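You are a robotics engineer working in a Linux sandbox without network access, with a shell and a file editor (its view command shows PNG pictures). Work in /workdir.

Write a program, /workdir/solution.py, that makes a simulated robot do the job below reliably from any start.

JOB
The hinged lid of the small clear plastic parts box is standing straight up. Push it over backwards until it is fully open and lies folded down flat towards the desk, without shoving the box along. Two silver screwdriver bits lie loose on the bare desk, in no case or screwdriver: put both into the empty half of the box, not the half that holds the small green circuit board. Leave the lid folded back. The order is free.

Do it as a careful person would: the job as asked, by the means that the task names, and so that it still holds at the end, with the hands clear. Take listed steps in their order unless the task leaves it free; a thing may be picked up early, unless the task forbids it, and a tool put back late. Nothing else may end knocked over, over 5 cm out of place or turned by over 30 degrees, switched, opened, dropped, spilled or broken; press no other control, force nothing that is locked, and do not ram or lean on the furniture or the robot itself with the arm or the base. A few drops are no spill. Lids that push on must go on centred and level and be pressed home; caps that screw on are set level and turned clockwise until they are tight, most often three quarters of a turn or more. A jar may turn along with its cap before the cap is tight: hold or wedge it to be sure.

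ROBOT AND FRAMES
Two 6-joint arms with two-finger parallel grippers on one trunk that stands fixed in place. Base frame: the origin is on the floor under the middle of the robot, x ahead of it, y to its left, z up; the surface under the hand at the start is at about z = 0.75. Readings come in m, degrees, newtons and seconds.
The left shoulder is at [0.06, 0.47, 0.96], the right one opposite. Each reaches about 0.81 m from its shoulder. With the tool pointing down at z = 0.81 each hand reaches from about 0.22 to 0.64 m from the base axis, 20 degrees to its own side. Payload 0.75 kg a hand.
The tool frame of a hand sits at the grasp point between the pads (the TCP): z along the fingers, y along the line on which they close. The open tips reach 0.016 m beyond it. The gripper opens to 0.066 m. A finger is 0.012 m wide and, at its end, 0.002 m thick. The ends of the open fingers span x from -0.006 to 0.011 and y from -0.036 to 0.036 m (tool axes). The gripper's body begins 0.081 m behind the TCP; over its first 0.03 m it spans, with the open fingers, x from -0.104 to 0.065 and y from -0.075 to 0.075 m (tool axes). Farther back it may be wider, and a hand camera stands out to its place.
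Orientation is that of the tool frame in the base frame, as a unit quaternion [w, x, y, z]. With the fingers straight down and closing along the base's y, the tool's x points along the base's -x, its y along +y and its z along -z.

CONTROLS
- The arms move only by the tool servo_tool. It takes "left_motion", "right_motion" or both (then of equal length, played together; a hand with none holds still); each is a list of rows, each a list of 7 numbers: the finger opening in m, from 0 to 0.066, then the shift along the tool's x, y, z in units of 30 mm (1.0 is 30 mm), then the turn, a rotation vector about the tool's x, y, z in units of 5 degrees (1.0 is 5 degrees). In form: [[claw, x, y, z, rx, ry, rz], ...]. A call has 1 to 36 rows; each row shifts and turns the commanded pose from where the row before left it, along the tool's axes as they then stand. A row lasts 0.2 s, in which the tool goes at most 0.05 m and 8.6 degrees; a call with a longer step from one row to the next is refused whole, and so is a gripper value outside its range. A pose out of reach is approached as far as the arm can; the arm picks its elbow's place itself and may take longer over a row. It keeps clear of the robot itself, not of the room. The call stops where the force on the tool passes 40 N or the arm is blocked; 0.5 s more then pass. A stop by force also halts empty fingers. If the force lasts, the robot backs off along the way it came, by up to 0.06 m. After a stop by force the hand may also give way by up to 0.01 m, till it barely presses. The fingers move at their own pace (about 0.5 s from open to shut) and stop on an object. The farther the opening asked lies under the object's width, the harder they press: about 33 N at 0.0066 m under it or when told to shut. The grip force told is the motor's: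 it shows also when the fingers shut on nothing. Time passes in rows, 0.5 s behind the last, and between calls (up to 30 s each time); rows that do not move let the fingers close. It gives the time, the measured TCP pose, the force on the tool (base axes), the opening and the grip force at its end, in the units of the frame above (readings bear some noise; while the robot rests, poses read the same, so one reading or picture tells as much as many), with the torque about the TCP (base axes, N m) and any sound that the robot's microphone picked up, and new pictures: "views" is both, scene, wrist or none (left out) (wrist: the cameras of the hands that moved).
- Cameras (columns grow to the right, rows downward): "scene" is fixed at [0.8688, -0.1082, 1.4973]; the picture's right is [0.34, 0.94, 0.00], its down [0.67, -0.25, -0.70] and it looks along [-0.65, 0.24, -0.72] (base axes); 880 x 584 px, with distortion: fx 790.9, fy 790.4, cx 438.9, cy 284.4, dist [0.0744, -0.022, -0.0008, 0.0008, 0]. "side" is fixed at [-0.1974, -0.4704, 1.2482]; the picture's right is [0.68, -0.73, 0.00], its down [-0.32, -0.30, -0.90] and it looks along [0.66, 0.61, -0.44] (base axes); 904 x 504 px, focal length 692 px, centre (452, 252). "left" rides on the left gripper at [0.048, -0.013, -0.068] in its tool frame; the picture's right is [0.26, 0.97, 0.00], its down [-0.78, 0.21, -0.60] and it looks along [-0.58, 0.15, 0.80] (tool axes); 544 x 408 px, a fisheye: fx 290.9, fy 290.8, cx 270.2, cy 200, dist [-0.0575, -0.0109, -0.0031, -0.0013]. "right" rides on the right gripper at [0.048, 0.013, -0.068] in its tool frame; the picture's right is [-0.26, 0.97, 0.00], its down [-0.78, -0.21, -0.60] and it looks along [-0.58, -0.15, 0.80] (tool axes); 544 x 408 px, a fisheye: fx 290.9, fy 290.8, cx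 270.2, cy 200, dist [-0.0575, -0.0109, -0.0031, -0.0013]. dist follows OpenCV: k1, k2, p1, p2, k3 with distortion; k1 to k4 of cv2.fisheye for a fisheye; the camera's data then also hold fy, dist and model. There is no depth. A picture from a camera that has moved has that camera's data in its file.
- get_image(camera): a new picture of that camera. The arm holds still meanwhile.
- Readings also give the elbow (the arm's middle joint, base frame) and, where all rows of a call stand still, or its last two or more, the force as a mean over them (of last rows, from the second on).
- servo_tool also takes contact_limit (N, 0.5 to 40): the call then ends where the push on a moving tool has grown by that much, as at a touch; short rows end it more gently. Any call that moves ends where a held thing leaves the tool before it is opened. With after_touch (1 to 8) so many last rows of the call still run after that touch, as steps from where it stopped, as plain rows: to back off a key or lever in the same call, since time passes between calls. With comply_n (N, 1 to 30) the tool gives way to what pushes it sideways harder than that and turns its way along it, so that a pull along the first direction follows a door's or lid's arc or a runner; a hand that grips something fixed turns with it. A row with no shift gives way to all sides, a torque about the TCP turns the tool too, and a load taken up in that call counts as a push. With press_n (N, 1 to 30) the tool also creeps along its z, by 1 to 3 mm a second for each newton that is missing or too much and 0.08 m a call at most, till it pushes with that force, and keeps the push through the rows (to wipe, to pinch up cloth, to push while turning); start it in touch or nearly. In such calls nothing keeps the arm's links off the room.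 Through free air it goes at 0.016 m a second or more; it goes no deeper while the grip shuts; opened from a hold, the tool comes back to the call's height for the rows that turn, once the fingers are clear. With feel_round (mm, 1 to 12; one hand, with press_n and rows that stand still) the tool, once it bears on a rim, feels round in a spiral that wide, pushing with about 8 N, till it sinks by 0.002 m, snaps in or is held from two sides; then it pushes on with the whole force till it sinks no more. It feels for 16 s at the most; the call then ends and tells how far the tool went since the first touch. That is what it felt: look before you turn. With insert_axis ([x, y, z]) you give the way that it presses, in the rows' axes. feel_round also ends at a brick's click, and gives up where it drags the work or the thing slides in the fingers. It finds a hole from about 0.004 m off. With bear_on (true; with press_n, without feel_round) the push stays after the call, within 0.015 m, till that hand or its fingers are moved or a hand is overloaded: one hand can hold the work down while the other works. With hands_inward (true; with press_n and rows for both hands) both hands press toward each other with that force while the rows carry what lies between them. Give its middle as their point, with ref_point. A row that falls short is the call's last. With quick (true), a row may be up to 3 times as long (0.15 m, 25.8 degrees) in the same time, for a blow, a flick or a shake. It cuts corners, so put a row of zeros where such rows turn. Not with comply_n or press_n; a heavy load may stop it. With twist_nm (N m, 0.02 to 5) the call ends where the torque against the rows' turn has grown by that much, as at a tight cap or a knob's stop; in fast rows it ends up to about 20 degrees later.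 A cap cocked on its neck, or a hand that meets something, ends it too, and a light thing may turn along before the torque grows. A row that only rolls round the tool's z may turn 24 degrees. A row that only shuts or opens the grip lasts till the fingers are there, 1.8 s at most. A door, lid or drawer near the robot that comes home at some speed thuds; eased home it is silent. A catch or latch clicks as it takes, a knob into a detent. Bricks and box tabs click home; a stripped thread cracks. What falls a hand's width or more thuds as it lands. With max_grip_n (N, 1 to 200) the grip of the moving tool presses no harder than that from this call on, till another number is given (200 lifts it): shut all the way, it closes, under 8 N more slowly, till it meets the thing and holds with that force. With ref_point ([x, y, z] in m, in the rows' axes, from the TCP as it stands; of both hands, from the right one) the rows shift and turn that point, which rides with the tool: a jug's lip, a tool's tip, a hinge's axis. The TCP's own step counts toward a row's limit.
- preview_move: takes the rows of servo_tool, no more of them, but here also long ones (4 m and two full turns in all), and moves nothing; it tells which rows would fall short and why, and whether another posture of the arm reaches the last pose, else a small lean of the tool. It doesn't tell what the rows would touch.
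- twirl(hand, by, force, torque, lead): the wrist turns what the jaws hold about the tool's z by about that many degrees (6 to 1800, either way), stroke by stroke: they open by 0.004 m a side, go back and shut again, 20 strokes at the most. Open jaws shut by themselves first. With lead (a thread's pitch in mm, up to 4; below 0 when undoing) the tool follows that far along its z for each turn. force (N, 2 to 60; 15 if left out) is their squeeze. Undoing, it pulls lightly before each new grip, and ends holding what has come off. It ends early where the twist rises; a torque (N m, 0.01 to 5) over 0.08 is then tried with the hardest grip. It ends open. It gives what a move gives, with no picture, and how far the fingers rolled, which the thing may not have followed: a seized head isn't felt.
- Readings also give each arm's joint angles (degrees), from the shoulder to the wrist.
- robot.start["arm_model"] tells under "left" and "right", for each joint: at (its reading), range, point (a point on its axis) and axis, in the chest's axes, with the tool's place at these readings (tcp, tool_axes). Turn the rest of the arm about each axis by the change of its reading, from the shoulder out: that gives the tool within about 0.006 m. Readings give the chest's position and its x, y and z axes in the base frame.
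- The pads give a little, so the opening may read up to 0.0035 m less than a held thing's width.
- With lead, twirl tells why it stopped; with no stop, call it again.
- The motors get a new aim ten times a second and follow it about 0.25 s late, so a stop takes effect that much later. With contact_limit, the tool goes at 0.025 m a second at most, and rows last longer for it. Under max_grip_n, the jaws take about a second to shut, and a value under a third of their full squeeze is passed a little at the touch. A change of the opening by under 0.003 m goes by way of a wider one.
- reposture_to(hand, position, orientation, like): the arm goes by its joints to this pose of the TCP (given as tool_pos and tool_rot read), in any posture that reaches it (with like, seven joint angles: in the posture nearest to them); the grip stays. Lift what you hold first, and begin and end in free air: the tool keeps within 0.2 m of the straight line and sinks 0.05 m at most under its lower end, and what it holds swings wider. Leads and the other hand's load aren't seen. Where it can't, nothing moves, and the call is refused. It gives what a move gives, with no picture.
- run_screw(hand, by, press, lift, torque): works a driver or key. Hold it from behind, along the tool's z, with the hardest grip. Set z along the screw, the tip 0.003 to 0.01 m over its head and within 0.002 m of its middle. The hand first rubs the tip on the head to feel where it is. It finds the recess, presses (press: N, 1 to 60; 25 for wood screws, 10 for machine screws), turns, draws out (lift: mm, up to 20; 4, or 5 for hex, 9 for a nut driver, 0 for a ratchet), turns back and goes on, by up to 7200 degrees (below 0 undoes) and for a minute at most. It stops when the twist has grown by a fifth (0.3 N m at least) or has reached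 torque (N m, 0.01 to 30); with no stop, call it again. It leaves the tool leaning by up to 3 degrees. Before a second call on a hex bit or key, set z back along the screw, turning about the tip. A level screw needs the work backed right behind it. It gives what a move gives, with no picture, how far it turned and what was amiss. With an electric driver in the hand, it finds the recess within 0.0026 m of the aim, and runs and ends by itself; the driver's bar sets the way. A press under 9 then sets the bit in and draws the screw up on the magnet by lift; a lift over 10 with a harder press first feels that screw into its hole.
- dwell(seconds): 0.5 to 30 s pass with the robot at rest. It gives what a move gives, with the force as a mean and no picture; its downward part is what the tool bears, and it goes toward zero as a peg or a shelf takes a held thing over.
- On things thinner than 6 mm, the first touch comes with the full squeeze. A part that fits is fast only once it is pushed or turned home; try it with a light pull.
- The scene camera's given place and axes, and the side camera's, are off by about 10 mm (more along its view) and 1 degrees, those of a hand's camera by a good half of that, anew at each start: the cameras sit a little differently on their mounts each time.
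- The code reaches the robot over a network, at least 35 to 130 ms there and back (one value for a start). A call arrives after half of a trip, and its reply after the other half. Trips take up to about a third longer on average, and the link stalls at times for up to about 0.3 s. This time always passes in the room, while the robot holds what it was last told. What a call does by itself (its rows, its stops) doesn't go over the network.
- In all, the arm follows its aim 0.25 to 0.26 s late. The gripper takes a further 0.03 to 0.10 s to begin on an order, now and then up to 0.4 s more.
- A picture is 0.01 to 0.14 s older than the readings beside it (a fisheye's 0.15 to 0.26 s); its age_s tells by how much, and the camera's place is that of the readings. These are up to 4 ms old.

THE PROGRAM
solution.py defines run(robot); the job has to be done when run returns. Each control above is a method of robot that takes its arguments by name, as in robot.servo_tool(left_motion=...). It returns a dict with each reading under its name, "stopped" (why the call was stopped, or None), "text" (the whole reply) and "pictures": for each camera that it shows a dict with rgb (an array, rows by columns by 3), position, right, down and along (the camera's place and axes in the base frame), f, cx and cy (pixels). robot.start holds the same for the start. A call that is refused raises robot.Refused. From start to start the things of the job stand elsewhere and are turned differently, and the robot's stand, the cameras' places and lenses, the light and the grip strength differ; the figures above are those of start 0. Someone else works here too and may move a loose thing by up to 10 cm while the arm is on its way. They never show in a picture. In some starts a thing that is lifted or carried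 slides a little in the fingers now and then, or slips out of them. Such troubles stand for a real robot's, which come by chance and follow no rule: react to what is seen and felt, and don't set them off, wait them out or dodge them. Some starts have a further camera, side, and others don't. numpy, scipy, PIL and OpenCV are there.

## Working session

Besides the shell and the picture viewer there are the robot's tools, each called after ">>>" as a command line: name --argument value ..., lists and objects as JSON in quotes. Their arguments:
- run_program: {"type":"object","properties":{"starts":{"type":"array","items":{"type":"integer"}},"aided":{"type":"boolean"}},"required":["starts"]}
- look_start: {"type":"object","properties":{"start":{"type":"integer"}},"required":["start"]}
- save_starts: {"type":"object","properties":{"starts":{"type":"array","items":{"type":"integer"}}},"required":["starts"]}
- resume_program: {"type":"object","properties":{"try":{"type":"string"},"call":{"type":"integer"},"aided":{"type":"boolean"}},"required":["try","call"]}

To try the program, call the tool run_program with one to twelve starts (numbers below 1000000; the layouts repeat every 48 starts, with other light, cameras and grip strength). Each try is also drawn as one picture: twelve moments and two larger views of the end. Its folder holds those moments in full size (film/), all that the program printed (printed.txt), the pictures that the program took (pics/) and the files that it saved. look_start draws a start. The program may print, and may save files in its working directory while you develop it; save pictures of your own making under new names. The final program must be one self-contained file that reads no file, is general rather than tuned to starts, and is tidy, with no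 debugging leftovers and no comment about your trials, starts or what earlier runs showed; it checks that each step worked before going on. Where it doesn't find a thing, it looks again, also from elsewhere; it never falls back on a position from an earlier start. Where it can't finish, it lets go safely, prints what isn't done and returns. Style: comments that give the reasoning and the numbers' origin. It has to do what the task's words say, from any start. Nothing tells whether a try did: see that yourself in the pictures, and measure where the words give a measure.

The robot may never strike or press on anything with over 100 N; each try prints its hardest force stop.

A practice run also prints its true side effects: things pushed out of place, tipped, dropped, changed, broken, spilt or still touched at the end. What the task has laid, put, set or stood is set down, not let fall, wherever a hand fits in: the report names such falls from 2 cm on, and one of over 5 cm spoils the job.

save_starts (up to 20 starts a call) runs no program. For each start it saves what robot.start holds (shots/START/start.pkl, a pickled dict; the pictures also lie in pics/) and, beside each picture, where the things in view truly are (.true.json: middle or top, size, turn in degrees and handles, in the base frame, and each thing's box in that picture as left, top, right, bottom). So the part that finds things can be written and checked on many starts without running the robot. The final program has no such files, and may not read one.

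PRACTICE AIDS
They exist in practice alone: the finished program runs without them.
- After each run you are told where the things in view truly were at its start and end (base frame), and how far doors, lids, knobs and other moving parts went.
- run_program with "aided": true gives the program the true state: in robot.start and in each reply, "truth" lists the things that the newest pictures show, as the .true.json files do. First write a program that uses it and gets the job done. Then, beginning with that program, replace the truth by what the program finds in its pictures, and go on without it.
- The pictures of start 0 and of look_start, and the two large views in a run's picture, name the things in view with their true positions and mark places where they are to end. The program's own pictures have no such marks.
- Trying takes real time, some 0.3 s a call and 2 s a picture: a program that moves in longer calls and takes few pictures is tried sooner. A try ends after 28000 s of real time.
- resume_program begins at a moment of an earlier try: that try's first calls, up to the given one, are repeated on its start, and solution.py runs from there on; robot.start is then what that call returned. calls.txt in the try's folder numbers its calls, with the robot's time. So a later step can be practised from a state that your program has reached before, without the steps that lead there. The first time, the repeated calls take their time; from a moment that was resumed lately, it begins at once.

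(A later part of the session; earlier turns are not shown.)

>>> run_program --starts '[7,25,26,29,13,18]' --aided true

```text
start 7: the program ran to its end; ended at 103 s after 86 calls; force stops 1, the hardest at 40 N; side effects: none; picture: runs/007_start7/film.png
truly, at the start (base frame, m): clear parts box lid middle [0.31, -0.054, 0.811], turned to 94.0 degrees (shut 0.0, open 170.0); 1.8 mm flat bit middle [0.299, -0.177, 0.752], turned -60.0 degrees; clear parts box top [0.334, -0.099, 0.752], turned -7.0 degrees; 1.8 mm cross bit middle [0.506, 0.254, 0.752], turned 174.0 degrees; clear parts box middle [0.304, -0.095, 0.761], turned -7.0 degrees; spare motor board middle [0.274, -0.09, 0.755], turned 83.0 degrees; soldering station middle [0.335, -0.3, 0.796], turned 90.0 degrees; temperature dial middle [0.403, -0.28, 0.775], turned to -0.0 degrees (shut -60.0, open 60.0); rear right second propeller blade middle [0.263, 0.214, 0.8], turned to -0.0 degrees (shut 0.0, open 360.0); soldering station power button middle [0.395, -0.331, 0.783], slid to -0.0 (shut 0.0, open 0.002); rear right first propeller blade middle [0.289, 0.248, 0.8], turned to 0.0 degrees (shut 0.0, open 360.0); rear right motor middle [0.262, 0.247, 0.794], turned to 0.0 degrees (shut 0.0, open 360.0); front right second propeller blade middle [0.396, 0.232, 0.821], turned to -0.0 degrees (shut 0.0, open 360.0); soldering iron middle [0.528, -0.223, 0.787], turned -90.0 degrees; soldering iron stand middle [0.521, -0.222, 0.777], turned -90.0 degrees; tool roll pocket flap middle [0.327, 0.091, 0.758], turned to -0.0 degrees (shut 150.0, open 0.0)
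truly, at the end (base frame, m): clear parts box lid middle [0.31, -0.054, 0.811], turned to 94.0 degrees (shut 0.0, open 170.0); 1.8 mm flat bit middle [0.301, -0.173, 0.752], turned -53.0 degrees; clear parts box top [0.334, -0.099, 0.752], turned -7.0 degrees; 1.8 mm cross bit middle [0.508, 0.252, 0.752], turned 171.0 degrees; front left second propeller blade middle [0.359, 0.41, 0.821], turned to 0.0 degrees (shut 0.0, open 360.0); front left first propeller blade middle [0.36, 0.419, 0.819], turned to 0.0 degrees (shut 0.0, open 360.0); front left motor middle [0.371, 0.438, 0.814], turned to -0.0 degrees (shut 0.0, open 360.0); screw of the front right first propeller blade middle [0.388, 0.265, 0.822], turned -90.0 degrees; screw of the front right second propeller blade middle [0.395, 0.258, 0.822], turned -90.0 degrees; front left drone arm middle [0.367, 0.424, 0.8], turned to 0.0 degrees (shut 0.0, open 100.0); front right first propeller blade middle [0.413, 0.27, 0.821], turned to -0.0 degrees (shut 0.0, open 360.0); camera drone middle [0.337, 0.345, 0.789], turned -87.0 degrees; front right motor middle [0.388, 0.262, 0.815], turned to 0.0 degrees (shut 0.0, open 360.0); soldering station middle [0.335, -0.3, 0.796], turned 90.0 degrees; drone camera middle [0.401, 0.354, 0.791], turned to 0.0 degrees (shut 0.0, open -85.0); front right drone arm middle [0.382, 0.276, 0.801], turned to 0.0 degrees (shut 0.0, open 100.0)
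truly, parts that move: clear parts box lid turns from 0 (shut) to 170 (open) degrees: 94 at the start, 94 to 94 on the way, 94 at the end; temperature dial turns from -60 (shut) to 60 (open) degrees: -0 at the start, -0 to -0 on the way, -0 at the end; rear right second propeller blade turns from 0 (shut) to 360 (open) degrees: -0 at the start, -0 to -0 on the way, -0 at the end; soldering station power button slides from 0 (shut) to 2 (open) mm: -0 at the start, -0 to -0 on the way, -0 at the end; rear right first propeller blade turns from 0 (shut) to 360 (open) degrees: 0 at the start, 0 to 0 on the way, 0 at the end; rear right motor turns from 0 (shut) to 360 (open) degrees: 0 at the start, 0 to 0 on the way, 0 at the end; front right second propeller blade turns from 0 (shut) to 360 (open) degrees: -0 at the start, -0 to -0 on the way, -0 at the end; tool roll pocket flap turns from 150 (shut) to 0 (open) degrees: -0 at the start, -0 to -0 on the way, -0 at the end
] [-15.4  -6.3  -2.7]
right [ 0.58 -0.27  0.9 ] err [ 0.   0.  -2.6] [-28.8 -10.1  -5.8]
right [ 0.55 -0.07  0.9 ] err [-1.4  2.3 -3.4] [10.4  7.4  6.2]
right [ 0.42 -0.07  0.9 ] err [ 2.2 -2.3  2.3] [20.6 21.1  0.1]
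right [ 0.28 -0.07  0.9 ] err [ 0.8  0.1 -0.8] [11.2 18.2 -0.5]
right [ 0.274 -0.091  0.885] err [-2.2  0.7 -0.5] [ 9.1 18.2 -1.1]
right [ 0.274 -0.091  0.885] err [0.2 0.8 3.1] [-1.7 -4.1 -8.8]
right [ 0.299 -0.177  0.885] err [-0.9 -0.  -1.1] [10.5 13.5 -0.7]
right [ 0.299 -0.177  0.82 ] err [ 1.3 -0.4  4.3] [0.9 2.4 6. ]
right [ 0.299 -0.177  0.78 ] err [-0.9 -0.8  0.1] [2.9 3.8 6.3]
right [ 0.299 -0.177  0.762] err [-0.1  0.4 -1.4] [3.  3.6 6.4]
right [ 0.299 -0.177  0.759] err [-1.1  0.5 -0.3] [-0.1 -0.3  4.3]
right [ 0.299 -0.177  0.756] err [0.2 0.2 1. ] [-1.1 -0.1  4.2]
right [ 0.299 -0.177  0.753] err [ 0.1 -1.8  0.5] [-2.2 -3.2  9.6]
right [ 0.299 -0.177  0.75 ] err [ 0.1 -1.5  3.3] [ -8.7 -11.6  20.1]
width 0.0033
right [ 0.299 -0.177  0.78 ] err [ 1.5 -6.6 -9.1] [-2.5 -2.1 -9.9]
width 0.0033
right [ 0.299 -0.177  0.757] err [1.9 2.  3. ] [-5.1 -6.9  5.2]
right [ 0.299 -0.177  0.8  ] err [-2.6 -2.2 -1.6] [ -2.2  -3.8 -10.3]
width 0.0164
empty 0.0002
left [0.28 0.27 0.9 ] err [ 1.9 -0.8  1.2] [1.4 0.1 6.1]
left [0.43 0.27 0.9 ] err [-3.2  1.2 -3.4] [-13.5   5.9  -1.2]
left [0.58 0.27 0.9 ] err [-0.4 -3.1 -1. ] [-25.1   9.4  -4. ]
left [0.55 0.07 0.9 ] err [ 2.2 -0.   0.6] [ 3.4 -2.8  7. ]
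left [0.42 0.07 0.9 ] err [ 1.1 -0.2 -1.8] [ 18.1 -18.7  -0.6]
left [0.28 0.07 0.9 ] err [0.4 4.1 1.3] [  9.7 -15.4  -0.1]
left [ 0.274 -0.091  0.885] err [-1.3 -0.4 -6.4] [-8.6 25.2 -1.8]
left [ 0.274 -0.091  0.885] err [ 0.1 -1.5  0.8] [-9.4 27.3 -5.6]
left [0.506 0.254 0.885] err [-1.  -2.1  3.8] [-17.2   7.5  -2.3]
left [0.506 0.254 0.82 ] err [-0.1 -0.  -1.9] [ 4.5 -1.3  6.3]
left [0.506 0.254 0.78 ] err [ 1.2  1.4 -1.8] [10.2 -6.3 -6.2]
left [0.506 0.254 0.762] err [3.2 0.6 4.1] [ 2.5 -0.5  4.8]
left [0.506 0.254 0.759] err [-0.7 -0.4 -1.9] [-7.6  4.9  2.9]
left [0.506 0.254 0.756] err [-1.1 -1.1  0.1] [ 5.9 -3.1  3.3]
left [0.506 0.254 0.753] err [-1.5 -0.6  0.6] [-4.4  0.5  4.7]
left [0.506 0.254 0.75 ] err [-1.9 -0.1  0.2] [-11.9   5.7   9.7]
left [0.506 0.254 0.747] err [-1.1  0.   3.2] [-14.9   5.7  13.8]
width 0.007
left [0.506 0.254 0.78 ] err [ 0.4 -0.7  5.5] [-1.2  1.1 -8.2]
width 0.0036
left [0.506 0.254 0.757] err [ 1.7 -1.8  2.7] [ 4.4 -3.5  4.9]
left [0.506 0.254 0.8  ] err [ 0.8  0.6 -1.7] [-2.   0.  -7.7]
width 0.0156
empty 0.0

start 25: the program ran to its end; ended at 95 s after 86 calls; force stops 0; side effects: none; picture: runs/007_start25/film.png
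truly, at the start (base frame, m): clear parts box lid middle [0.456, -0.028, 0.811], turned to 94.8 degrees (shut 0.0, open 170.0); 1.8 mm flat bit middle [0.299, -0.127, 0.752], turned -60.0 degrees; clear parts box top [0.415, -0.058, 0.752], turned -89.0 degrees; 1.8 mm cross bit middle [0.506, 0.304, 0.752], turned 174.0 degrees; tool roll pocket flap middle [0.327, 0.141, 0.758], turned to -0.0 degrees (shut 150.0, open 0.0); pry tool middle [0.361, 0.212, 0.771], turned -90.0 degrees; front right second propeller blade middle [0.396, 0.282, 0.821], turned to -0.0 degrees (shut 0.0, open 360.0); rear right second propeller blade middle [0.263, 0.264, 0.8], turned to -0.0 degrees (shut 0.0, open 360.0); small bit case middle [0.408, 0.17, 0.757], turned -61.0 degrees; 3.2 mm hex bit middle [0.443, 0.154, 0.765], turned -61.0 degrees; 3.1 mm star bit middle [0.442, 0.176, 0.765], turned -61.0 degrees; 3.2 mm star bit middle [0.445, 0.17, 0.765], turned -61.0 degrees; 2.7 mm hex bit middle [0.439, 0.182, 0.765], turned -61.0 degrees; 3.7 mm flat bit middle [0.449, 0.164, 0.765], turned -61.0 degrees; 3.9 mm flat bit middle [0.452, 0.159, 0.765], turned -61.0 degrees; 4 mm cross bit middle [0.455, 0.153, 0.765], turned -61.0 degrees
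truly, at the end (base frame, m): clear parts box lid middle [0.456, -0.028, 0.811], turned to 94.8 degrees (shut 0.0, open 170.0); 1.8 mm flat bit middle [0.299, -0.127, 0.752], turned -60.0 degrees; clear parts box top [0.415, -0.058, 0.752], turned -89.0 degrees; 1.8 mm cross bit middle [0.509, 0.303, 0.752], turned 172.0 degrees; screw of the front right first propeller blade middle [0.388, 0.315, 0.822], turned -90.0 degrees; screw of the front right second propeller blade middle [0.395, 0.308, 0.822], turned -90.0 degrees; soldering station plug middle [0.372, -0.46, 0.835], turned -180.0 degrees; front right motor middle [0.388, 0.312, 0.815], turned to 0.0 degrees (shut 0.0, open 360.0); front right first propeller blade middle [0.413, 0.32, 0.821], turned to -0.0 degrees (shut 0.0, open 360.0); front right second propeller blade middle [0.396, 0.282, 0.821], turned to -0.0 degrees (shut 0.0, open 360.0); front left second propeller blade middle [0.359, 0.46, 0.821], turned to 0.0 degrees (shut 0.0, open 360.0); front right drone arm middle [0.382, 0.326, 0.801], turned to 0.0 degrees (shut 0.0, open 100.0); front left first propeller blade middle [0.36, 0.469, 0.819], turned to 0.0 degrees (shut 0.0, open 360.0); rear right first propeller blade middle [0.289, 0.298, 0.8], turned to 0.0 degrees (shut 0.0, open 360.0); camera drone middle [0.337, 0.395, 0.789], turned -87.0 degrees; drone camera middle [0.401, 0.404, 0.791], turned to 0.0 degrees (shut 0.0, open -85.0)
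truly, parts that move: clear parts box lid turns from 0 (shut) to 170 (open) degrees: 94.8 at the start, 94.8 to 94.8 on the way, 94.8 at the end; tool roll pocket flap turns from 150 (shut) to 0 (open) degrees: -0 at the start, -0 to -0 on the way, -0 at the end; front right second propeller blade turns from 0 (shut) to 360 (open) degrees: -0 at the start, -0 to -0 on the way, -0 at the end; rear right second propeller blade turns from 0 (shut) to 360 (open) degrees: -0 at the start, -0 to -0 on the way, -0 at the end; front right motor turns from 0 (shut) to 360 (open) degrees: 0 at the start, 0 to 0 on the way, 0 at the end; front right first propeller blade turns from 0 (shut) to 360 (open) degrees: -0 at the start, -0 to -0 on the way, -0 at the end; front left second propeller blade turns from 0 (shut) to 360 (open) degrees: 0 at the start, 0 to 0 on the way, 0 at the end; front right drone arm turns from 0 (shut) to 100 (open) degrees: 0 at the start, 0 to 0 on the way, 0 at the end
 err [-1.4 -1.  -1.1] [-15.9  -7.7  -2.6]
right [ 0.58 -0.27  0.9 ] err [ 1.7  1.9 -3.8] [-30.6 -10.8  -4.7]
right [ 0.55 -0.07  0.9 ] err [1.1 0.  1.7] [2.  1.5 5.1]
right [ 0.42 -0.07  0.9 ] err [ 0.4 -1.  -2.6] [21.6 22.3 -1. ]
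right [ 0.28 -0.07  0.9 ] err [1.1 0.9 0.8] [11.9 18.5  0.8]
right [0.414 0.002 0.885] err [-0.7 -1.7  0.4] [-19.9 -25.5  -3.4]
right [0.414 0.002 0.885] err [-0.9  1.1 -1.7] [22.4 29.9  2. ]
right [ 0.299 -0.127  0.885] err [ 1.7 -0.5  1.6] [11.3 15.2 -1.5]
right [ 0.299 -0.127  0.82 ] err [-0.3  0.8  3.3] [2.8 2.8 6.2]
right [ 0.299 -0.127  0.78 ] err [-0.9  0.4 -1.1] [2.6 4.3 6. ]
right [ 0.299 -0.127  0.762] err [-0.4 -0.  -1.1] [2.5 4.  6.3]
right [ 0.299 -0.127  0.759] err [-0.9 -0.8 -0.7] [0.4 1.4 5. ]
right [ 0.299 -0.127  0.756] err [-0.8 -1.  -0.4] [-2.  -0.8  6.2]
right [ 0.299 -0.127  0.753] err [-0.2 -0.3  1.7] [-3.4 -3.2  9.4]
right [ 0.299 -0.127  0.75 ] err [0.4 0.5 4.6] [-3.2 -2.9 16.8]
width 0.0002
right [ 0.299 -0.127  0.78 ] err [ -3.7  -4.5 -11.9] [-2.5 -2.1 -8.6]
width 0.0002
right [ 0.299 -0.127  0.757] err [1.3 2.5 5.1] [-6.  -9.4  6.1]
right [ 0.299 -0.127  0.8  ] err [-0.6 -3.4 -5.1] [-0.1 -1.7 -9.4]
width 0.0161
empty 0.0001
left [0.28 0.27 0.9 ] err [1.3 1.1 1.9] [ 1.1 -0.1  6.3]
left [0.43 0.27 0.9 ] err [-3.4 -1.4 -2.5] [-12.6   5.9  -1.9]
left [0.58 0.27 0.9 ] err [ 0.4 -0.9  0.1] [-24.7   8.9  -3.2]
left [0.55 0.07 0.9 ] err [ 0.3  3.4 -5. ] [-6.5  6.   2. ]
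left [0.42 0.07 0.9 ] err [ 1.5 -0.9 -0.5] [ 17.7 -19.3   0. ]
left [0.28 0.07 0.9 ] err [ 0.3 -0.2  0.2] [  9.7 -16.1  -0.5]
left [0.414 0.002 0.885] err [-0.9 -0.4  2.2] [-16.6  21.5  -2.9]
left [0.414 0.002 0.885] err [-1.6 -0.9 -4.3] [ 1.9 -2.2  3. ]
left [0.506 0.304 0.885] err [-0.6 -1.6  0.1] [18.9 -7.5 -1.4]
left [0.506 0.304 0.82 ] err [0.3 1.  3. ] [ 1.8 -1.7  5.9]
left [0.506 0.304 0.78 ] err [ 1.4 -1.1  2.8] [-2.5  0.4 -7.3]
left [0.506 0.304 0.762] err [ 0.9 -0.9  1.6] [ 3.2 -1.1  4.7]
left [0.506 0.304 0.759] err [-0.3 -0.2  0.4] [-2.4 -0.4  3.7]
left [0.506 0.304 0.756] err [-1.8  0.7 -0.3] [-13.4   4.6   4.7]
left [0.506 0.304 0.753] err [ 0.5  0.3 -0. ] [-9.5  5.4  4.7]
left [0.506 0.304 0.75 ] err [0.4 0.4 0.8] [-12.3   6.5   7.4]
left [0.506 0.304 0.747] err [0.8 0.4 3.7] [-9.8  4.8 13.3]
width 0.0037
left [0.506 0.304 0.78 ] err [-3.2  0.1 -7.6] [-1.1  0.7 -9.1]
width 0.0037
left [0.506 0.304 0.757] err [ 1.9 -0.4  3.9] [ 2.2 -2.   4.4]
left [0.506 0.304 0.8  ] err [ 0.3  0.5 -1.8] [-0.8  0.1 -8.1]
width 0.0154
empty 0.0003

start 26: the program ran to its end; ended at 106 s after 86 calls; force stops 0; side effects: none; picture: runs/007_start26/film.png
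truly, at the start (base frame, m): clear parts box lid middle [0.436, -0.045, 0.811], turned to 94.8 degrees (shut 0.0, open 170.0); 1.8 mm flat bit middle [0.349, -0.177, 0.752], turned -60.0 degrees; clear parts box top [0.453, -0.093, 0.752], turned -16.0 degrees; 1.8 mm cross bit middle [0.556, 0.254, 0.752], turned 174.0 degrees; rear right second propeller blade middle [0.313, 0.214, 0.8], turned to -0.0 degrees (shut 0.0, open 360.0); rear right first propeller blade middle [0.339, 0.248, 0.8], turned to 0.0 degrees (shut 0.0, open 360.0); rear right motor middle [0.312, 0.247, 0.794], turned to 0.0 degrees (shut 0.0, open 360.0); front right second propeller blade middle [0.446, 0.232, 0.821], turned to -0.0 degrees (shut 0.0, open 360.0); front right motor middle [0.438, 0.262, 0.815], turned to 0.0 degrees (shut 0.0, open 360.0); rear right drone arm middle [0.323, 0.269, 0.785], turned to 0.0 degrees (shut 0.0, open 100.0); front right first propeller blade middle [0.463, 0.27, 0.821], turned to -0.0 degrees (shut 0.0, open 360.0); battery door middle [0.341, 0.207, 0.76], turned to -0.0 degrees (shut 75.0, open 0.0); pry tool middle [0.411, 0.162, 0.771], turned -90.0 degrees; front right drone arm middle [0.432, 0.276, 0.801], turned to 0.0 degrees (shut 0.0, open 100.0); soldering station middle [0.385, -0.3, 0.796], turned 90.0 degrees; drone top cover middle [0.411, 0.213, 0.766], turned 97.0 degrees
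truly, at the end (base frame, m): clear parts box lid middle [0.436, -0.045, 0.811], turned to 94.8 degrees (shut 0.0, open 170.0); 1.8 mm flat bit middle [0.351, -0.181, 0.752], turned -62.0 degrees; clear parts box top [0.453, -0.093, 0.752], turned -16.0 degrees; 1.8 mm cross bit middle [0.556, 0.254, 0.752], turned 174.0 degrees; front left second propeller blade middle [0.409, 0.409, 0.821], turned to 0.0 degrees (shut 0.0, open 360.0); front left first propeller blade middle [0.41, 0.419, 0.819], turned to 0.0 degrees (shut 0.0, open 360.0); rear left first propeller blade middle [0.303, 0.402, 0.799], turned to 0.0 degrees (shut 0.0, open 360.0); chipped propeller blade middle [0.283, 0.398, 0.8], turned to -0.0 degrees (shut 0.0, open 360.0); front left motor middle [0.421, 0.438, 0.814], turned to -0.0 degrees (shut 0.0, open 360.0); camera drone middle [0.387, 0.344, 0.789], turned -87.0 degrees; rear left motor middle [0.292, 0.427, 0.793], turned to 0.0 degrees (shut 0.0, open 360.0); soldering station middle [0.385, -0.3, 0.796], turned 90.0 degrees; rear left drone arm middle [0.307, 0.409, 0.784], turned to 0.0 degrees (shut 0.0, open 100.0); front left drone arm middle [0.417, 0.424, 0.8], turned to 0.0 degrees (shut 0.0, open 100.0); 6 mm nut driver bit middle [0.3, 0.357, 0.767], turned -89.0 degrees; rear right first propeller blade middle [0.339, 0.248, 0.8], turned to 0.0 degrees (shut 0.0, open 360.0)
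truly, parts that move: clear parts box lid turns from 0 (shut) to 170 (open) degrees: 94.8 at the start, 94.8 to 94.8 on the way, 94.8 at the end; rear right second propeller blade turns from 0 (shut) to 360 (open) degrees: -0 at the start, -0 to -0 on the way, -0 at the end; rear right first propeller blade turns from 0 (shut) to 360 (open) degrees: 0 at the start, 0 to 0 on the way, 0 at the end; rear right motor turns from 0 (shut) to 360 (open) degrees: 0 at the start, 0 to 0 on the way, 0 at the end; front right second propeller blade turns from 0 (shut) to 360 (open) degrees: -0 at the start, -0 to -0 on the way, -0 at the end; front right motor turns from 0 (shut) to 360 (open) degrees: 0 at the start, 0 to 0 on the way, 0 at the end; rear right drone arm turns from 0 (shut) to 100 (open) degrees: 0 at the start, 0 to 0 on the way, 0 at the end; front right first propeller blade turns from 0 (shut) to 360 (open) degrees: -0 at the start, -0 to -0 on the way, -0 at the end
.6] [-15.4  -7.1  -2.7]
right [ 0.58 -0.27  0.9 ] err [-1.4  1.6 -0.9] [-29.3 -10.5  -4.7]
right [ 0.55 -0.07  0.9 ] err [  2.4   0.  -12.2] [16.5 13.7  4. ]
right [ 0.42 -0.07  0.9 ] err [1.1 0.6 7.3] [20.7 22.2  0.2]
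right [ 0.28 -0.07  0.9 ] err [-0.1 -0.   0.3] [10.7 17.9  0. ]
right [ 0.395 -0.076  0.885] err [-0.9  0.5  2.2] [-16.5 -18.7  -3.1]
right [ 0.395 -0.076  0.885] err [1.9 1.5 0.8] [-5.1 -4.5  2. ]
right [ 0.349 -0.177  0.885] err [-0.2  1.3  1.2] [12.2 13.2 -0.7]
right [ 0.349 -0.177  0.82 ] err [1.7 0.  3.8] [2.7 4.2 5.9]
right [ 0.349 -0.177  0.78 ] err [-0.  -0.9 -0.7] [2.7 1.4 4.8]
right [ 0.349 -0.177  0.762] err [-0.2 -0.3  0. ] [ 1.7 -0.3  6.1]
right [ 0.349 -0.177  0.759] err [-0.3 -0.4 -0.7] [1.4 0.5 6.4]
right [ 0.349 -0.177  0.756] err [1.  1.4 0.2] [3.5 3.5 5.8]
right [ 0.349 -0.177  0.753] err [-0.3  0.1  0.3] [4.2 2.9 5.5]
right [ 0.349 -0.177  0.75 ] err [-0.2 -0.3  2.7] [-10.8 -11.1  10.4]
width 0.0003
right [ 0.349 -0.177  0.78 ] err [-3.  -3.  -7.1] [-0.2  0.  -9.5]
width 0.0003
right [ 0.349 -0.177  0.757] err [-0.3  2.1  3.5] [-8.1 -7.5  4.6]
right [ 0.349 -0.177  0.8  ] err [-0.9 -1.8 -3.8] [-2.6 -1.8 -9.5]
width 0.0158
empty 0.0003
left [0.28 0.27 0.9 ] err [-1.5  1.5  4.9] [ 0.7 -0.9  6.9]
left [0.43 0.27 0.9 ] err [-1.7  1.8 -3.6] [-14.1   7.3  -2.2]
left [0.58 0.27 0.9 ] err [ 1.5 -0.5 -1.8] [-28.5  10.7  -3.8]
left [0.55 0.07 0.9 ] err [-1.3 -1.5 -3.6] [ 7.7 -6.7  5.9]
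left [0.42 0.07 0.9 ] err [ 1.2  0.7 -1. ] [ 19.8 -20.7  -0.2]
left [0.28 0.07 0.9 ] err [ 2.7 -0.2  0.8] [ 10.1 -18.8   0.3]
left [ 0.395 -0.076  0.885] err [-1.6 -0.4  1. ] [ 3.1 -6.6  6.2]
left [ 0.395 -0.076  0.885] err [2.7 2.2 0.7] [-5.3 10.   1.9]
left [0.556 0.254 0.885] err [ 0.5 -3.2 -1.8] [-26.5   9.9  -2.8]
left [0.556 0.254 0.82 ] err [2.3 2.5 2.1] [ 4.5 -1.2  5.5]
left [0.556 0.254 0.78 ] err [ 0.6 -0.5  2.6] [-20.7   8.4   0.9]
left [0.556 0.254 0.762] err [ 2.3 -1.1  4.6] [ 4.1 -2.3  5.7]
left [0.556 0.254 0.759] err [-0.7  0.4 -2.7] [-0.9 -0.1  5. ]
left [0.556 0.254 0.756] err [-0.2  0.6 -1.6] [ 7.7 -2.3  3.7]
left [0.556 0.254 0.753] err [0.  0.8 1.3] [-15.3   6.7   4.7]
left [0.556 0.254 0.75 ] err [-0.4  0.5  0.7] [-16.    6.9   4.8]
left [0.556 0.254 0.747] err [1.2 0.  3.4] [-10.    4.6   9.2]
width 0.0037
left [0.556 0.254 0.78 ] err [-1.9 -0.6 -6.7] [10.1 -4.3 -7.6]
width 0.0037
left [0.556 0.254 0.757] err [-0.6 -0.4  3.9] [ 4.5 -1.8  5.5]
left [0.556 0.254 0.8  ] err [-1.1  0.5 -3.7] [-2.1  1.1 -9.7]
width 0.0153
empty 0.0

start 29: the program ran to its end; ended at 106 s after 87 calls; force stops 0; side effects: none; picture: runs/007_start29/film.png
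truly, at the start (base frame, m): clear parts box lid middle [0.478, -0.071, 0.811], turned to 94.8 degrees (shut 0.0, open 170.0); 1.8 mm flat bit middle [0.399, -0.227, 0.752], turned -60.0 degrees; clear parts box top [0.507, -0.113, 0.752], turned 0.0 degrees; 1.8 mm cross bit middle [0.606, 0.204, 0.752], turned 174.0 degrees; rear right second propeller blade middle [0.363, 0.164, 0.8], turned to -0.0 degrees (shut 0.0, open 360.0); rear right first propeller blade middle [0.389, 0.198, 0.8], turned to 0.0 degrees (shut 0.0, open 360.0); rear right motor middle [0.362, 0.197, 0.794], turned to 0.0 degrees (shut 0.0, open 360.0); rear right drone arm middle [0.373, 0.219, 0.785], turned to 0.0 degrees (shut 0.0, open 100.0); front right second propeller blade middle [0.496, 0.182, 0.821], turned to -0.0 degrees (shut 0.0, open 360.0); spare motor board middle [0.446, -0.111, 0.755], turned 90.0 degrees; front right motor middle [0.488, 0.212, 0.815], turned to 0.0 degrees (shut 0.0, open 360.0); battery door middle [0.391, 0.157, 0.76], turned to -0.0 degrees (shut 75.0, open 0.0); clear parts box middle [0.477, -0.112, 0.761], turned 0.0 degrees; front right first propeller blade middle [0.513, 0.22, 0.821], turned to -0.0 degrees (shut 0.0, open 360.0); front right drone arm middle [0.482, 0.226, 0.801], turned to 0.0 degrees (shut 0.0, open 100.0); pry tool middle [0.461, 0.112, 0.771], turned -90.0 degrees
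truly, at the end (base frame, m): clear parts box lid middle [0.478, -0.071, 0.811], turned to 94.8 degrees (shut 0.0, open 170.0); 1.8 mm flat bit middle [0.405, -0.233, 0.752], turned 120.0 degrees; clear parts box top [0.507, -0.113, 0.752], turned 0.0 degrees; 1.8 mm cross bit middle [0.612, 0.203, 0.752], turned 173.0 degrees; chipped propeller blade middle [0.333, 0.348, 0.8], turned to -0.0 degrees (shut 0.0, open 360.0); rear left first propeller blade middle [0.353, 0.352, 0.799], turned to 0.0 degrees (shut 0.0, open 360.0); rear left motor middle [0.342, 0.377, 0.793], turned to 0.0 degrees (shut 0.0, open 360.0); rear left drone arm middle [0.357, 0.359, 0.784], turned to 0.0 degrees (shut 0.0, open 100.0); front left second propeller blade middle [0.459, 0.359, 0.821], turned to 0.0 degrees (shut 0.0, open 360.0); front left first propeller blade middle [0.46, 0.369, 0.819], turned to 0.0 degrees (shut 0.0, open 360.0); front left motor middle [0.471, 0.388, 0.814], turned to -0.0 degrees (shut 0.0, open 360.0); 4.8 mm nut driver bit middle [0.352, 0.325, 0.767], turned -89.0 degrees; soldering station middle [0.435, -0.35, 0.796], turned 90.0 degrees; 5 mm nut driver bit middle [0.351, 0.316, 0.767], turned -89.0 degrees; 6 mm nut driver bit middle [0.35, 0.307, 0.767], turned -89.0 degrees; 5.5 mm nut driver bit middle [0.351, 0.298, 0.767], turned -89.0 degrees
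truly, parts that move: clear parts box lid turns from 0 (shut) to 170 (open) degrees: 94.8 at the start, 94.8 to 94.8 on the way, 94.8 at the end; rear right second propeller blade turns from 0 (shut) to 360 (open) degrees: -0 at the start, -0 to -0 on the way, -0 at the end; rear right first propeller blade turns from 0 (shut) to 360 (open) degrees: 0 at the start, 0 to 0 on the way, 0 at the end; rear right motor turns from 0 (shut) to 360 (open) degrees: 0 at the start, 0 to 0 on the way, 0 at the end; rear right drone arm turns from 0 (shut) to 100 (open) degrees: 0 at the start, 0 to 0 on the way, 0 at the end; front right second propeller blade turns from 0 (shut) to 360 (open) degrees: -0 at the start, -0 to -0 on the way, -0 at the end; front right motor turns from 0 (shut) to 360 (open) degrees: 0 at the start, 0 to 0 on the way, 0 at the end; battery door turns from 75 (shut) to 0 (open) degrees: -0 at the start, -0 to -0 on the way, -0 at the end
right [ 0.55 -0.07  0.9 ] err [-2.5 -1.6 -7.1] [-22.1 -18.7  -3. ]
right [ 0.42 -0.07  0.9 ] err [ 3.7  0.2 -0.4] [16.8 19.  -0.7]
right [ 0.28 -0.07  0.9 ] err [-1.3 -0.5  2.1] [ 9.7 17.3 -0.5]
right [ 0.447 -0.112  0.885] err [-0.6  1.7  0.5] [-16.7 -13.8  -3.3]
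right [ 0.447 -0.112  0.885] err [ 0.7 -0.3  0.1] [0.8 0.2 3.3]
right [ 0.399 -0.227  0.885] err [-0.8  0.6 -1.9] [13.3  9.9 -0.5]
right [ 0.399 -0.227  0.82 ] err [ 0.2 -0.4  4.6] [2.4 2.4 5.9]
right [ 0.399 -0.227  0.78 ] err [ 0.4  0.1 -0.7] [1.9 3.  5.2]
right [ 0.399 -0.227  0.762] err [-1.5 -0.8 -1.2] [-4.3 -2.9  3.4]
right [ 0.399 -0.227  0.759] err [2.5 1.2 1. ] [-10.6  -8.5   2.9]
right [ 0.399 -0.227  0.756] err [-1.1 -2.5 -0.7] [3.2 1.7 5.1]
right [ 0.399 -0.227  0.753] err [1.  0.  1.7] [-9.6 -7.2  5. ]
right [ 0.399 -0.227  0.75 ] err [1.2 0.9 1.3] [-7.7 -5.4  9.7]
right [ 0.399 -0.227  0.747] err [1.2 1.  4.2] [ 1.7 -0.7 17.9]
width 0.0033
right [ 0.399 -0.227  0.78 ] err [ 0.6 -7.  -7.9] [-1.8  0.4 -9.8]
width 0.0033
right [ 0.399 -0.227  0.757] err [ 1.9 -0.5  3.9] [-7.2 -5.7  4.5]
right [ 0.399 -0.227  0.8  ] err [ 0.3 -0.7 -1.8] [-0.4 -0.5 -9.2]
width 0.0165
empty 0.0
left [0.28 0.27 0.9 ] err [2.  3.8 2.8] [0.8 0.1 6. ]
left [0.43 0.27 0.9 ] err [-0.9 -1.6 -2.2] [-12.    6.3  -1.5]
left [0.58 0.27 0.9 ] err [ 1.1 -0.3 -1.9] [-26.5   9.2  -3.2]
left [0.55 0.07 0.9 ] err [-1.4  2.2 -3.7] [-19.9  16.6  -2. ]
left [0.42 0.07 0.9 ] err [ 2.  -1.  -1.2] [ 17.2 -19.3   0.5]
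left [0.28 0.07 0.9 ] err [-0.1  0.5  1.8] [  9.2 -17.3  -1.3]
left [ 0.447 -0.112  0.885] err [ 0.7 -0.4  2.7] [-13.2  18.9   0.5]
left [ 0.447 -0.112  0.885] err [-2.6 -1.2 -1.6] [-16.5  27.   -1.2]
left [0.606 0.204 0.885] err [-1.  -0.9 -6.9] [ 2.1 -0.5  0.9]
left [0.606 0.204 0.82 ] err [1.5 0.9 5.4] [-3.3  1.4  4.6]
left [0.606 0.204 0.78 ] err [ 1.1 -0.5  1.1] [ 18.5 -10.3  -4.2]
left [0.606 0.204 0.762] err [ 1.1  0.4 -1.6] [-10.5   4.3   2.8]
left [0.606 0.204 0.759] err [-0.2  2.1  0.9] [-26.8  13.9   3.6]
left [0.606 0.204 0.756] err [-0.6  0.6 -1.1] [-12.1   6.5   3.5]
left [0.606 0.204 0.753] err [ 1.5 -0.8  2.4] [-26.3  14.4   3.2]
left [0.606 0.204 0.75 ] err [ 1.2 -0.6  2.1] [ 20.3 -10.1  10. ]
left [0.606 0.204 0.747] err [ 1.5 -0.6  5.1] [17.9 -8.1 13.9]
width 0.0034
left [0.606 0.204 0.78 ] err [ -4.6   2.9 -11.2] [ 4.3 -2.3 -7.4]
width 0.0034
left [0.606 0.204 0.757] err [ 5.4 -1.6  6.3] [-4.9  1.6  4.1]
left [0.606 0.204 0.8  ] err [-1.7  2.8 -3.6] [ 28.9 -13.7  -5.4]
width 0.0156
empty 0.0001

start 13: the program ran to its end; ended at 98 s after 84 calls; force stops 0; side effects: none; picture: runs/007_start13/film.png
truly, at the start (base frame, m): clear parts box lid middle [0.369, 0.002, 0.811], turned to 95.1 degrees (shut 0.0, open 170.0); 1.8 mm flat bit middle [0.349, -0.177, 0.752], turned -60.0 degrees; clear parts box top [0.382, -0.047, 0.752], turned -21.0 degrees; 1.8 mm cross bit middle [0.556, 0.254, 0.752], turned 174.0 degrees; front right second propeller blade middle [0.446, 0.232, 0.821], turned to -0.0 degrees (shut 0.0, open 360.0); rear right first propeller blade middle [0.339, 0.248, 0.8], turned to 0.0 degrees (shut 0.0, open 360.0); screw of the rear right second propeller blade middle [0.316, 0.24, 0.801],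 turned -90.0 degrees; rear right second propeller blade middle [0.313, 0.214, 0.8], turned to -0.0 degrees (shut 0.0, open 360.0); screw of the rear right first propeller blade middle [0.311, 0.248, 0.801], turned -90.0 degrees; front right motor middle [0.438, 0.262, 0.815], turned to 0.0 degrees (shut 0.0, open 360.0); rear right motor middle [0.312, 0.247, 0.794], turned to 0.0 degrees (shut 0.0, open 360.0); clear parts box middle [0.354, -0.037, 0.761], turned -21.0 degrees; front right first propeller blade middle [0.463, 0.27, 0.821], turned to -0.0 degrees (shut 0.0, open 360.0); front right drone arm middle [0.432, 0.276, 0.801], turned to 0.0 degrees (shut 0.0, open 100.0); spare motor board middle [0.326, -0.024, 0.755], turned 70.0 degrees; rear right drone arm middle [0.323, 0.269, 0.785], turned to 0.0 degrees (shut 0.0, open 100.0)
truly, at the end (base frame, m): clear parts box lid middle [0.369, 0.002, 0.811], turned to 95.1 degrees (shut 0.0, open 170.0); 1.8 mm flat bit middle [0.351, -0.176, 0.752], turned -59.0 degrees; clear parts box top [0.382, -0.047, 0.752], turned -21.0 degrees; 1.8 mm cross bit middle [0.525, 0.256, 0.752], turned 175.0 degrees; front left second propeller blade middle [0.409, 0.41, 0.821], turned to 0.0 degrees (shut 0.0, open 360.0); front left first propeller blade middle [0.41, 0.419, 0.819], turned to 0.0 degrees (shut 0.0, open 360.0); rear left first propeller blade middle [0.302, 0.402, 0.799], turned to 0.0 degrees (shut 0.0, open 360.0); chipped propeller blade middle [0.283, 0.398, 0.8], turned to -0.0 degrees (shut 0.0, open 360.0); camera drone middle [0.387, 0.345, 0.789], turned -87.0 degrees; soldering station middle [0.385, -0.3, 0.796], turned 90.0 degrees; front left motor middle [0.421, 0.438, 0.814], turned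 to -0.0 degrees (shut 0.0, open 360.0); rear left motor middle [0.292, 0.427, 0.793], turned to 0.0 degrees (shut 0.0, open 360.0); rear left drone arm middle [0.307, 0.409, 0.784], turned to 0.0 degrees (shut 0.0, open 100.0); front left drone arm middle [0.417, 0.424, 0.8], turned to 0.0 degrees (shut 0.0, open 100.0); screw of the front right first propeller blade middle [0.438, 0.265, 0.822], turned -90.0 degrees; rear right first propeller blade middle [0.339, 0.248, 0.8], turned to 0.0 degrees (shut 0.0, open 360.0)
truly, parts that move: clear parts box lid turns from 0 (shut) to 170 (open) degrees: 95.1 at the start, 95.1 to 95.1 on the way, 95.1 at the end; front right second propeller blade turns from 0 (shut) to 360 (open) degrees: -0 at the start, -0 to -0 on the way, -0 at the end; rear right first propeller blade turns from 0 (shut) to 360 (open) degrees: 0 at the start, 0 to 0 on the way, 0 at the end; rear right second propeller blade turns from 0 (shut) to 360 (open) degrees: -0 at the start, -0 to -0 on the way, -0 at the end; front right motor turns from 0 (shut) to 360 (open) degrees: 0 at the start, 0 to 0 on the way, 0 at the end; rear right motor turns from 0 (shut) to 360 (open) degrees: 0 at the start, 0 to 0 on the way, 0 at the end; front right first propeller blade turns from 0 (shut) to 360 (open) degrees: -0 at the start, -0 to -0 on the way, -0 at the end; front right drone arm turns from 0 (shut) to 100 (open) degrees: 0 at the start, 0 to 0 on the way, 0 at the end
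1.5 -1.2] [-27.2 -10.2  -4.1]
right [ 0.55 -0.07  0.9 ] err [ 3.1  2.4 -5.5] [10.3  8.7  6.8]
right [ 0.42 -0.07  0.9 ] err [-0.1 -2.5  3.2] [13.9 15.  -2.1]
right [ 0.28 -0.07  0.9 ] err [2.1 1.1 1.3] [11.2 17.4 -0.3]
right [ 0.325 -0.025  0.885] err [-2.  -2.7 -0.8] [-13.  -19.9  -3. ]
right [ 0.325 -0.025  0.885] err [ 0.5  0.1 -0.3] [-12.5 -20.5  -3.2]
right [ 0.349 -0.177  0.885] err [-0.2  1.8  0.1] [11.9 13.1 -1. ]
right [ 0.349 -0.177  0.82 ] err [-0.1 -2.7  3.3] [3.5 3.3 5.4]
right [ 0.349 -0.177  0.78 ] err [-0.4  0.3 -0.6] [4.2 3.2 4. ]
right [ 0.349 -0.177  0.762] err [-1.5  1.8 -1.4] [1.8 0.4 5.2]
right [ 0.349 -0.177  0.759] err [-0.8  0.8 -0.9] [1.5 2.3 5.4]
right [ 0.349 -0.177  0.756] err [-0.   0.9 -0.6] [1.7 3.  5.7]
right [ 0.349 -0.177  0.753] err [0.8 0.2 0.3] [3.  4.2 5.9]
right [ 0.349 -0.177  0.75 ] err [ 0.6 -1.2  1.5] [ 0.2 -0.7  8.5]
right [ 0.349 -0.177  0.747] err [ 0.6 -1.2  4.5] [-3.3 -2.6 18.7]
width 0.0031
right [ 0.349 -0.177  0.78 ] err [-3.2 -0.6 -8.9] [-3.1 -2.6 -9.5]
width 0.0031
right [ 0.349 -0.177  0.757] err [1.1 1.  2.5] [1.5 1.4 4.3]
right [ 0.349 -0.177  0.8  ] err [-1.2 -1.9 -2.7] [-2.5 -2.9 -9.9]
width 0.0161
empty 0.0
left [0.28 0.27 0.9 ] err [-1.2  1.8  0.4] [ 1.7 -1.4  7.4]
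left [0.43 0.27 0.9 ] err [-0.6 -0.5 -2. ] [-14.    7.2  -2.8]
left [0.58 0.27 0.9 ] err [-0.7 -0.2 -2.4] [-29.    9.8  -4.8]
left [0.55 0.07 0.9 ] err [ 0.4 -0.5 -1.4] [ 2.6 -3.   4.8]
left [0.42 0.07 0.9 ] err [ 3.5 -1.2 -2. ] [ 20.1 -21.3   0.3]
left [0.28 0.07 0.9 ] err [0.6 1.1 3.4] [ 11.1 -18.3  -0.3]
left [ 0.325 -0.025  0.885] err [-2.5  0.9 -1.1] [-13.5  26.9  -4.3]
left [ 0.325 -0.025  0.885] err [ 1.1 -1.8 -1.8] [-3.   7.2  0.8]
left [0.556 0.254 0.885] err [ 0.7  0.  -1.4] [-25.2  11.   -4. ]
left [0.556 0.254 0.82 ] err [-0.3 -1.3  1.7] [ 6.  -1.8  5.3]
left [0.556 0.254 0.78 ] err [ 0.2  0.4 -0.6] [ 5.  -3.1  5.6]
left [0.556 0.254 0.762] err [-1.6  1.5 -0.4] [-8.3  3.1  4.9]
left [0.556 0.254 0.759] err [-0.7  1.2 -0.7] [-8.   4.4  4.9]
left [0.556 0.254 0.756] err [ 1.4  0.1 -0.4] [ 4.5 -1.4  4. ]
left [0.556 0.254 0.753] err [-1.2  1.1 -1. ] [-18.2   8.2   2.8]
left [0.556 0.254 0.75 ] err [-0.3  0.6  0.3] [-22.5  12.1   5.3]
left [0.556 0.254 0.747] err [0.5 0.1 3.3] [ 1.7  0.1 12.2]
width 0.0035
left [0.556 0.254 0.78 ] err [-1.1 -1.  -6.8] [-4.   1.5 -9.5]
width 0.0035
left [0.556 0.254 0.757] err [ 1.7 -0.7  4.2] [ 6.1 -2.5  4.6]
left [0.556 0.254 0.8  ] err [-0.8  1.9 -3.1] [-3.1  0.2 -9. ]
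width 0.0167
empty 0.0

start 18: the program ran to its end; ended at 102 s after 90 calls; force stops 1, the hardest at 40 N; side effects: none; picture: runs/007_start18/film.png
truly, at the start (base frame, m): clear parts box lid middle [0.353, -0.018, 0.811], turned to 94.8 degrees (shut 0.0, open 170.0); 1.8 mm flat bit middle [0.299, -0.177, 0.752], turned -60.0 degrees; clear parts box top [0.348, -0.069, 0.752], turned -42.0 degrees; 1.8 mm cross bit middle [0.506, 0.254, 0.752], turned 174.0 degrees; front right second propeller blade middle [0.396, 0.232, 0.821], turned to -0.0 degrees (shut 0.0, open 360.0); rear right second propeller blade middle [0.263, 0.214, 0.8], turned to -0.0 degrees (shut 0.0, open 360.0); pry tool middle [0.361, 0.162, 0.771], turned -90.0 degrees; rear right first propeller blade middle [0.289, 0.248, 0.8], turned to 0.0 degrees (shut 0.0, open 360.0); front right motor middle [0.388, 0.262, 0.815], turned to 0.0 degrees (shut 0.0, open 360.0); tool roll pocket flap middle [0.327, 0.091, 0.758], turned to -0.0 degrees (shut 150.0, open 0.0); front right first propeller blade middle [0.413, 0.27, 0.821], turned to -0.0 degrees (shut 0.0, open 360.0); rear right motor middle [0.262, 0.247, 0.794], turned to 0.0 degrees (shut 0.0, open 360.0); small bit case middle [0.408, 0.12, 0.757], turned -61.0 degrees; drone top cover middle [0.361, 0.213, 0.766], turned 97.0 degrees; front right drone arm middle [0.382, 0.276, 0.801], turned to 0.0 degrees (shut 0.0, open 100.0); battery door middle [0.291, 0.207, 0.76], turned to -0.0 degrees (shut 75.0, open 0.0)
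truly, at the end (base frame, m): clear parts box lid middle [0.353, -0.018, 0.811], turned to 94.8 degrees (shut 0.0, open 170.0); 1.8 mm flat bit middle [0.298, -0.17, 0.752], turned -56.0 degrees; clear parts box top [0.348, -0.069, 0.752], turned -42.0 degrees; 1.8 mm cross bit middle [0.507, 0.25, 0.752], turned 176.0 degrees; front left second propeller blade middle [0.359, 0.409, 0.821], turned to 0.0 degrees (shut 0.0, open 360.0); front left first propeller blade middle [0.36, 0.419, 0.819], turned to 0.0 degrees (shut 0.0, open 360.0); screw of the front right first propeller blade middle [0.388, 0.265, 0.822], turned -90.0 degrees; front left motor middle [0.371, 0.438, 0.814], turned to -0.0 degrees (shut 0.0, open 360.0); screw of the front right second propeller blade middle [0.395, 0.258, 0.822], turned -90.0 degrees; front right first propeller blade middle [0.413, 0.27, 0.821], turned to -0.0 degrees (shut 0.0, open 360.0); soldering station middle [0.335, -0.3, 0.796], turned 90.0 degrees; front right motor middle [0.388, 0.262, 0.815], turned to 0.0 degrees (shut 0.0, open 360.0); front left drone arm middle [0.367, 0.424, 0.8], turned to 0.0 degrees (shut 0.0, open 100.0); camera drone middle [0.337, 0.344, 0.789], turned -87.0 degrees; front right drone arm middle [0.382, 0.276, 0.801], turned to 0.0 degrees (shut 0.0, open 100.0); drone camera middle [0.401, 0.354, 0.791], turned to 0.0 degrees (shut 0.0, open -85.0)
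truly, parts that move: clear parts box lid turns from 0 (shut) to 170 (open) degrees: 94.8 at the start, 94.8 to 94.8 on the way, 94.8 at the end; front right second propeller blade turns from 0 (shut) to 360 (open) degrees: -0 at the start, -0 to -0 on the way, -0 at the end; rear right second propeller blade turns from 0 (shut) to 360 (open) degrees: -0 at the start, -0 to -0 on the way, -0 at the end; rear right first propeller blade turns from 0 (shut) to 360 (open) degrees: 0 at the start, 0 to 0 on the way, 0 at the end; front right motor turns from 0 (shut) to 360 (open) degrees: 0 at the start, 0 to 0 on the way, 0 at the end; tool roll pocket flap turns from 150 (shut) to 0 (open) degrees: -0 at the start, -0 to -0 on the way, -0 at the end; front right first propeller blade turns from 0 (shut) to 360 (open) degrees: -0 at the start, -0 to -0 on the way, -0 at the end; rear right motor turns from 0 (shut) to 360 (open) degrees: 0 at the start, 0 to 0 on the way, 0 at the end
 [-29.4 -10.7  -4.7]
right [ 0.55 -0.07  0.9 ] err [ 0.2 -1.  -0.2] [3.5 2.2 5.1]
right [ 0.42 -0.07  0.9 ] err [ 1.3 -0.1 -2.7] [18.9 20.8 -0.9]
right [ 0.28 -0.07  0.9 ] err [ 0.  -0.1  3.6] [10.4 18.3 -0.9]
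right [ 0.303 -0.027  0.885] err [-1.9  0.5  0.5] [-11.7 -18.3  -3.6]
right [ 0.303 -0.027  0.885] err [-0.6  0.6 -0.2] [-3.4 -8.3  1.4]
right [ 0.299 -0.177  0.885] err [-1.2 -0.  -0.4] [10.6 13.3 -1.7]
right [ 0.299 -0.177  0.82 ] err [1.  1.7 2.8] [1.7 2.3 5.4]
right [ 0.299 -0.177  0.78 ] err [ 0.3 -0.1 -1.5] [10.  10.  -8.9]
right [ 0.299 -0.177  0.762] err [2.1 1.  4.4] [3.2 2.4 5.8]
right [ 0.299 -0.177  0.759] err [-0.4 -0.8  0.2] [-1.2 -1.8  5.4]
right [ 0.299 -0.177  0.756] err [-1.2  0.6 -0.7] [0.3 1.5 6.2]
right [ 0.299 -0.177  0.753] err [-0.5  1.4 -0.1] [1.1 1.8 5.9]
right [ 0.299 -0.177  0.75 ] err [-1.   0.7  1.7] [0.3 1.4 9. ]
right [ 0.299 -0.177  0.747] err [-0.8  0.7  4.6] [-8.4 -5.1 18.7]
width 0.0048
right [ 0.299 -0.177  0.78 ] err [ 0.4 -0.1  3. ] [ 0.8  0.6 -9.7]
width 0.0036
right [ 0.299 -0.177  0.757] err [2.6 2.6 3.4] [-4.  -4.1  5.5]
right [ 0.299 -0.177  0.8  ] err [ 0.2 -1.1 -3.6] [-1.1 -0.7 -9.5]
width 0.0157
empty 0.0001
left [0.28 0.27 0.9 ] err [-2.3  0.9 -1. ] [ 2.2 -0.8  7. ]
left [0.43 0.27 0.9 ] err [-0.6  0.4 -3.9] [-14.6   6.1  -1.8]
left [0.58 0.27 0.9 ] err [ 2.3 -1.9 -3.5] [-28.   10.3  -5.5]
left [0.55 0.07 0.9 ] err [-1.6 -0.4 -1.5] [-14.8  13.   -0.7]
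left [0.42 0.07 0.9 ] err [3.4 1.4 2.4] [ 18.9 -19.1  -0.2]
left [0.28 0.07 0.9 ] err [0.5 1.1 0.2] [ 10.2 -16.8  -0.8]
left [ 0.303 -0.027  0.885] err [ 0.7  1.  -0.6] [-10.9  23.6  -3.2]
left [ 0.303 -0.027  0.885] err [-0.9 -1.5 -0.4] [-10.7  23.9  -2.9]
left [0.506 0.254 0.885] err [-2.3  0.7 -2.9] [-18.1   7.9  -2.2]
left [0.506 0.254 0.82 ] err [ 0.4 -2.6  2.6] [ 4.6 -0.8  4.6]
left [0.506 0.254 0.78 ] err [-0.7 -1.3  1.1] [-2.8  1.1 -8.4]
left [0.506 0.254 0.762] err [ 1.1 -0.6  1.5] [ 1.1 -1.6  4.2]
left [0.506 0.254 0.759] err [-0.4  0.2 -0.6] [-1.3  1.   5.2]
left [0.506 0.254 0.756] err [-1.3  0.7  0. ] [-6.4  4.3  4.8]
left [0.506 0.254 0.753] err [ 0.9 -1.2  1.9] [ 4.4 -3.7  4.4]
left [0.506 0.254 0.75 ] err [-0.7 -0.8 -0.1] [-10.5   4.1   5.8]
left [0.506 0.254 0.747] err [-0.5 -0.5  2.9] [-11.4   4.6   8.1]
width 0.0034
left [0.506 0.254 0.78 ] err [-0.9  2.4 -6.4] [ 0.2 -1.4 -8.1]
width 0.0034
left [0.506 0.254 0.757] err [ 1.7 -1.1  3.5] [ 4.1 -1.5  5.2]
left [0.506 0.254 0.8  ] err [-0.4 -1.1 -3.5] [-3.7  0.7 -7.7]
width 0.0155
empty 0.0
```

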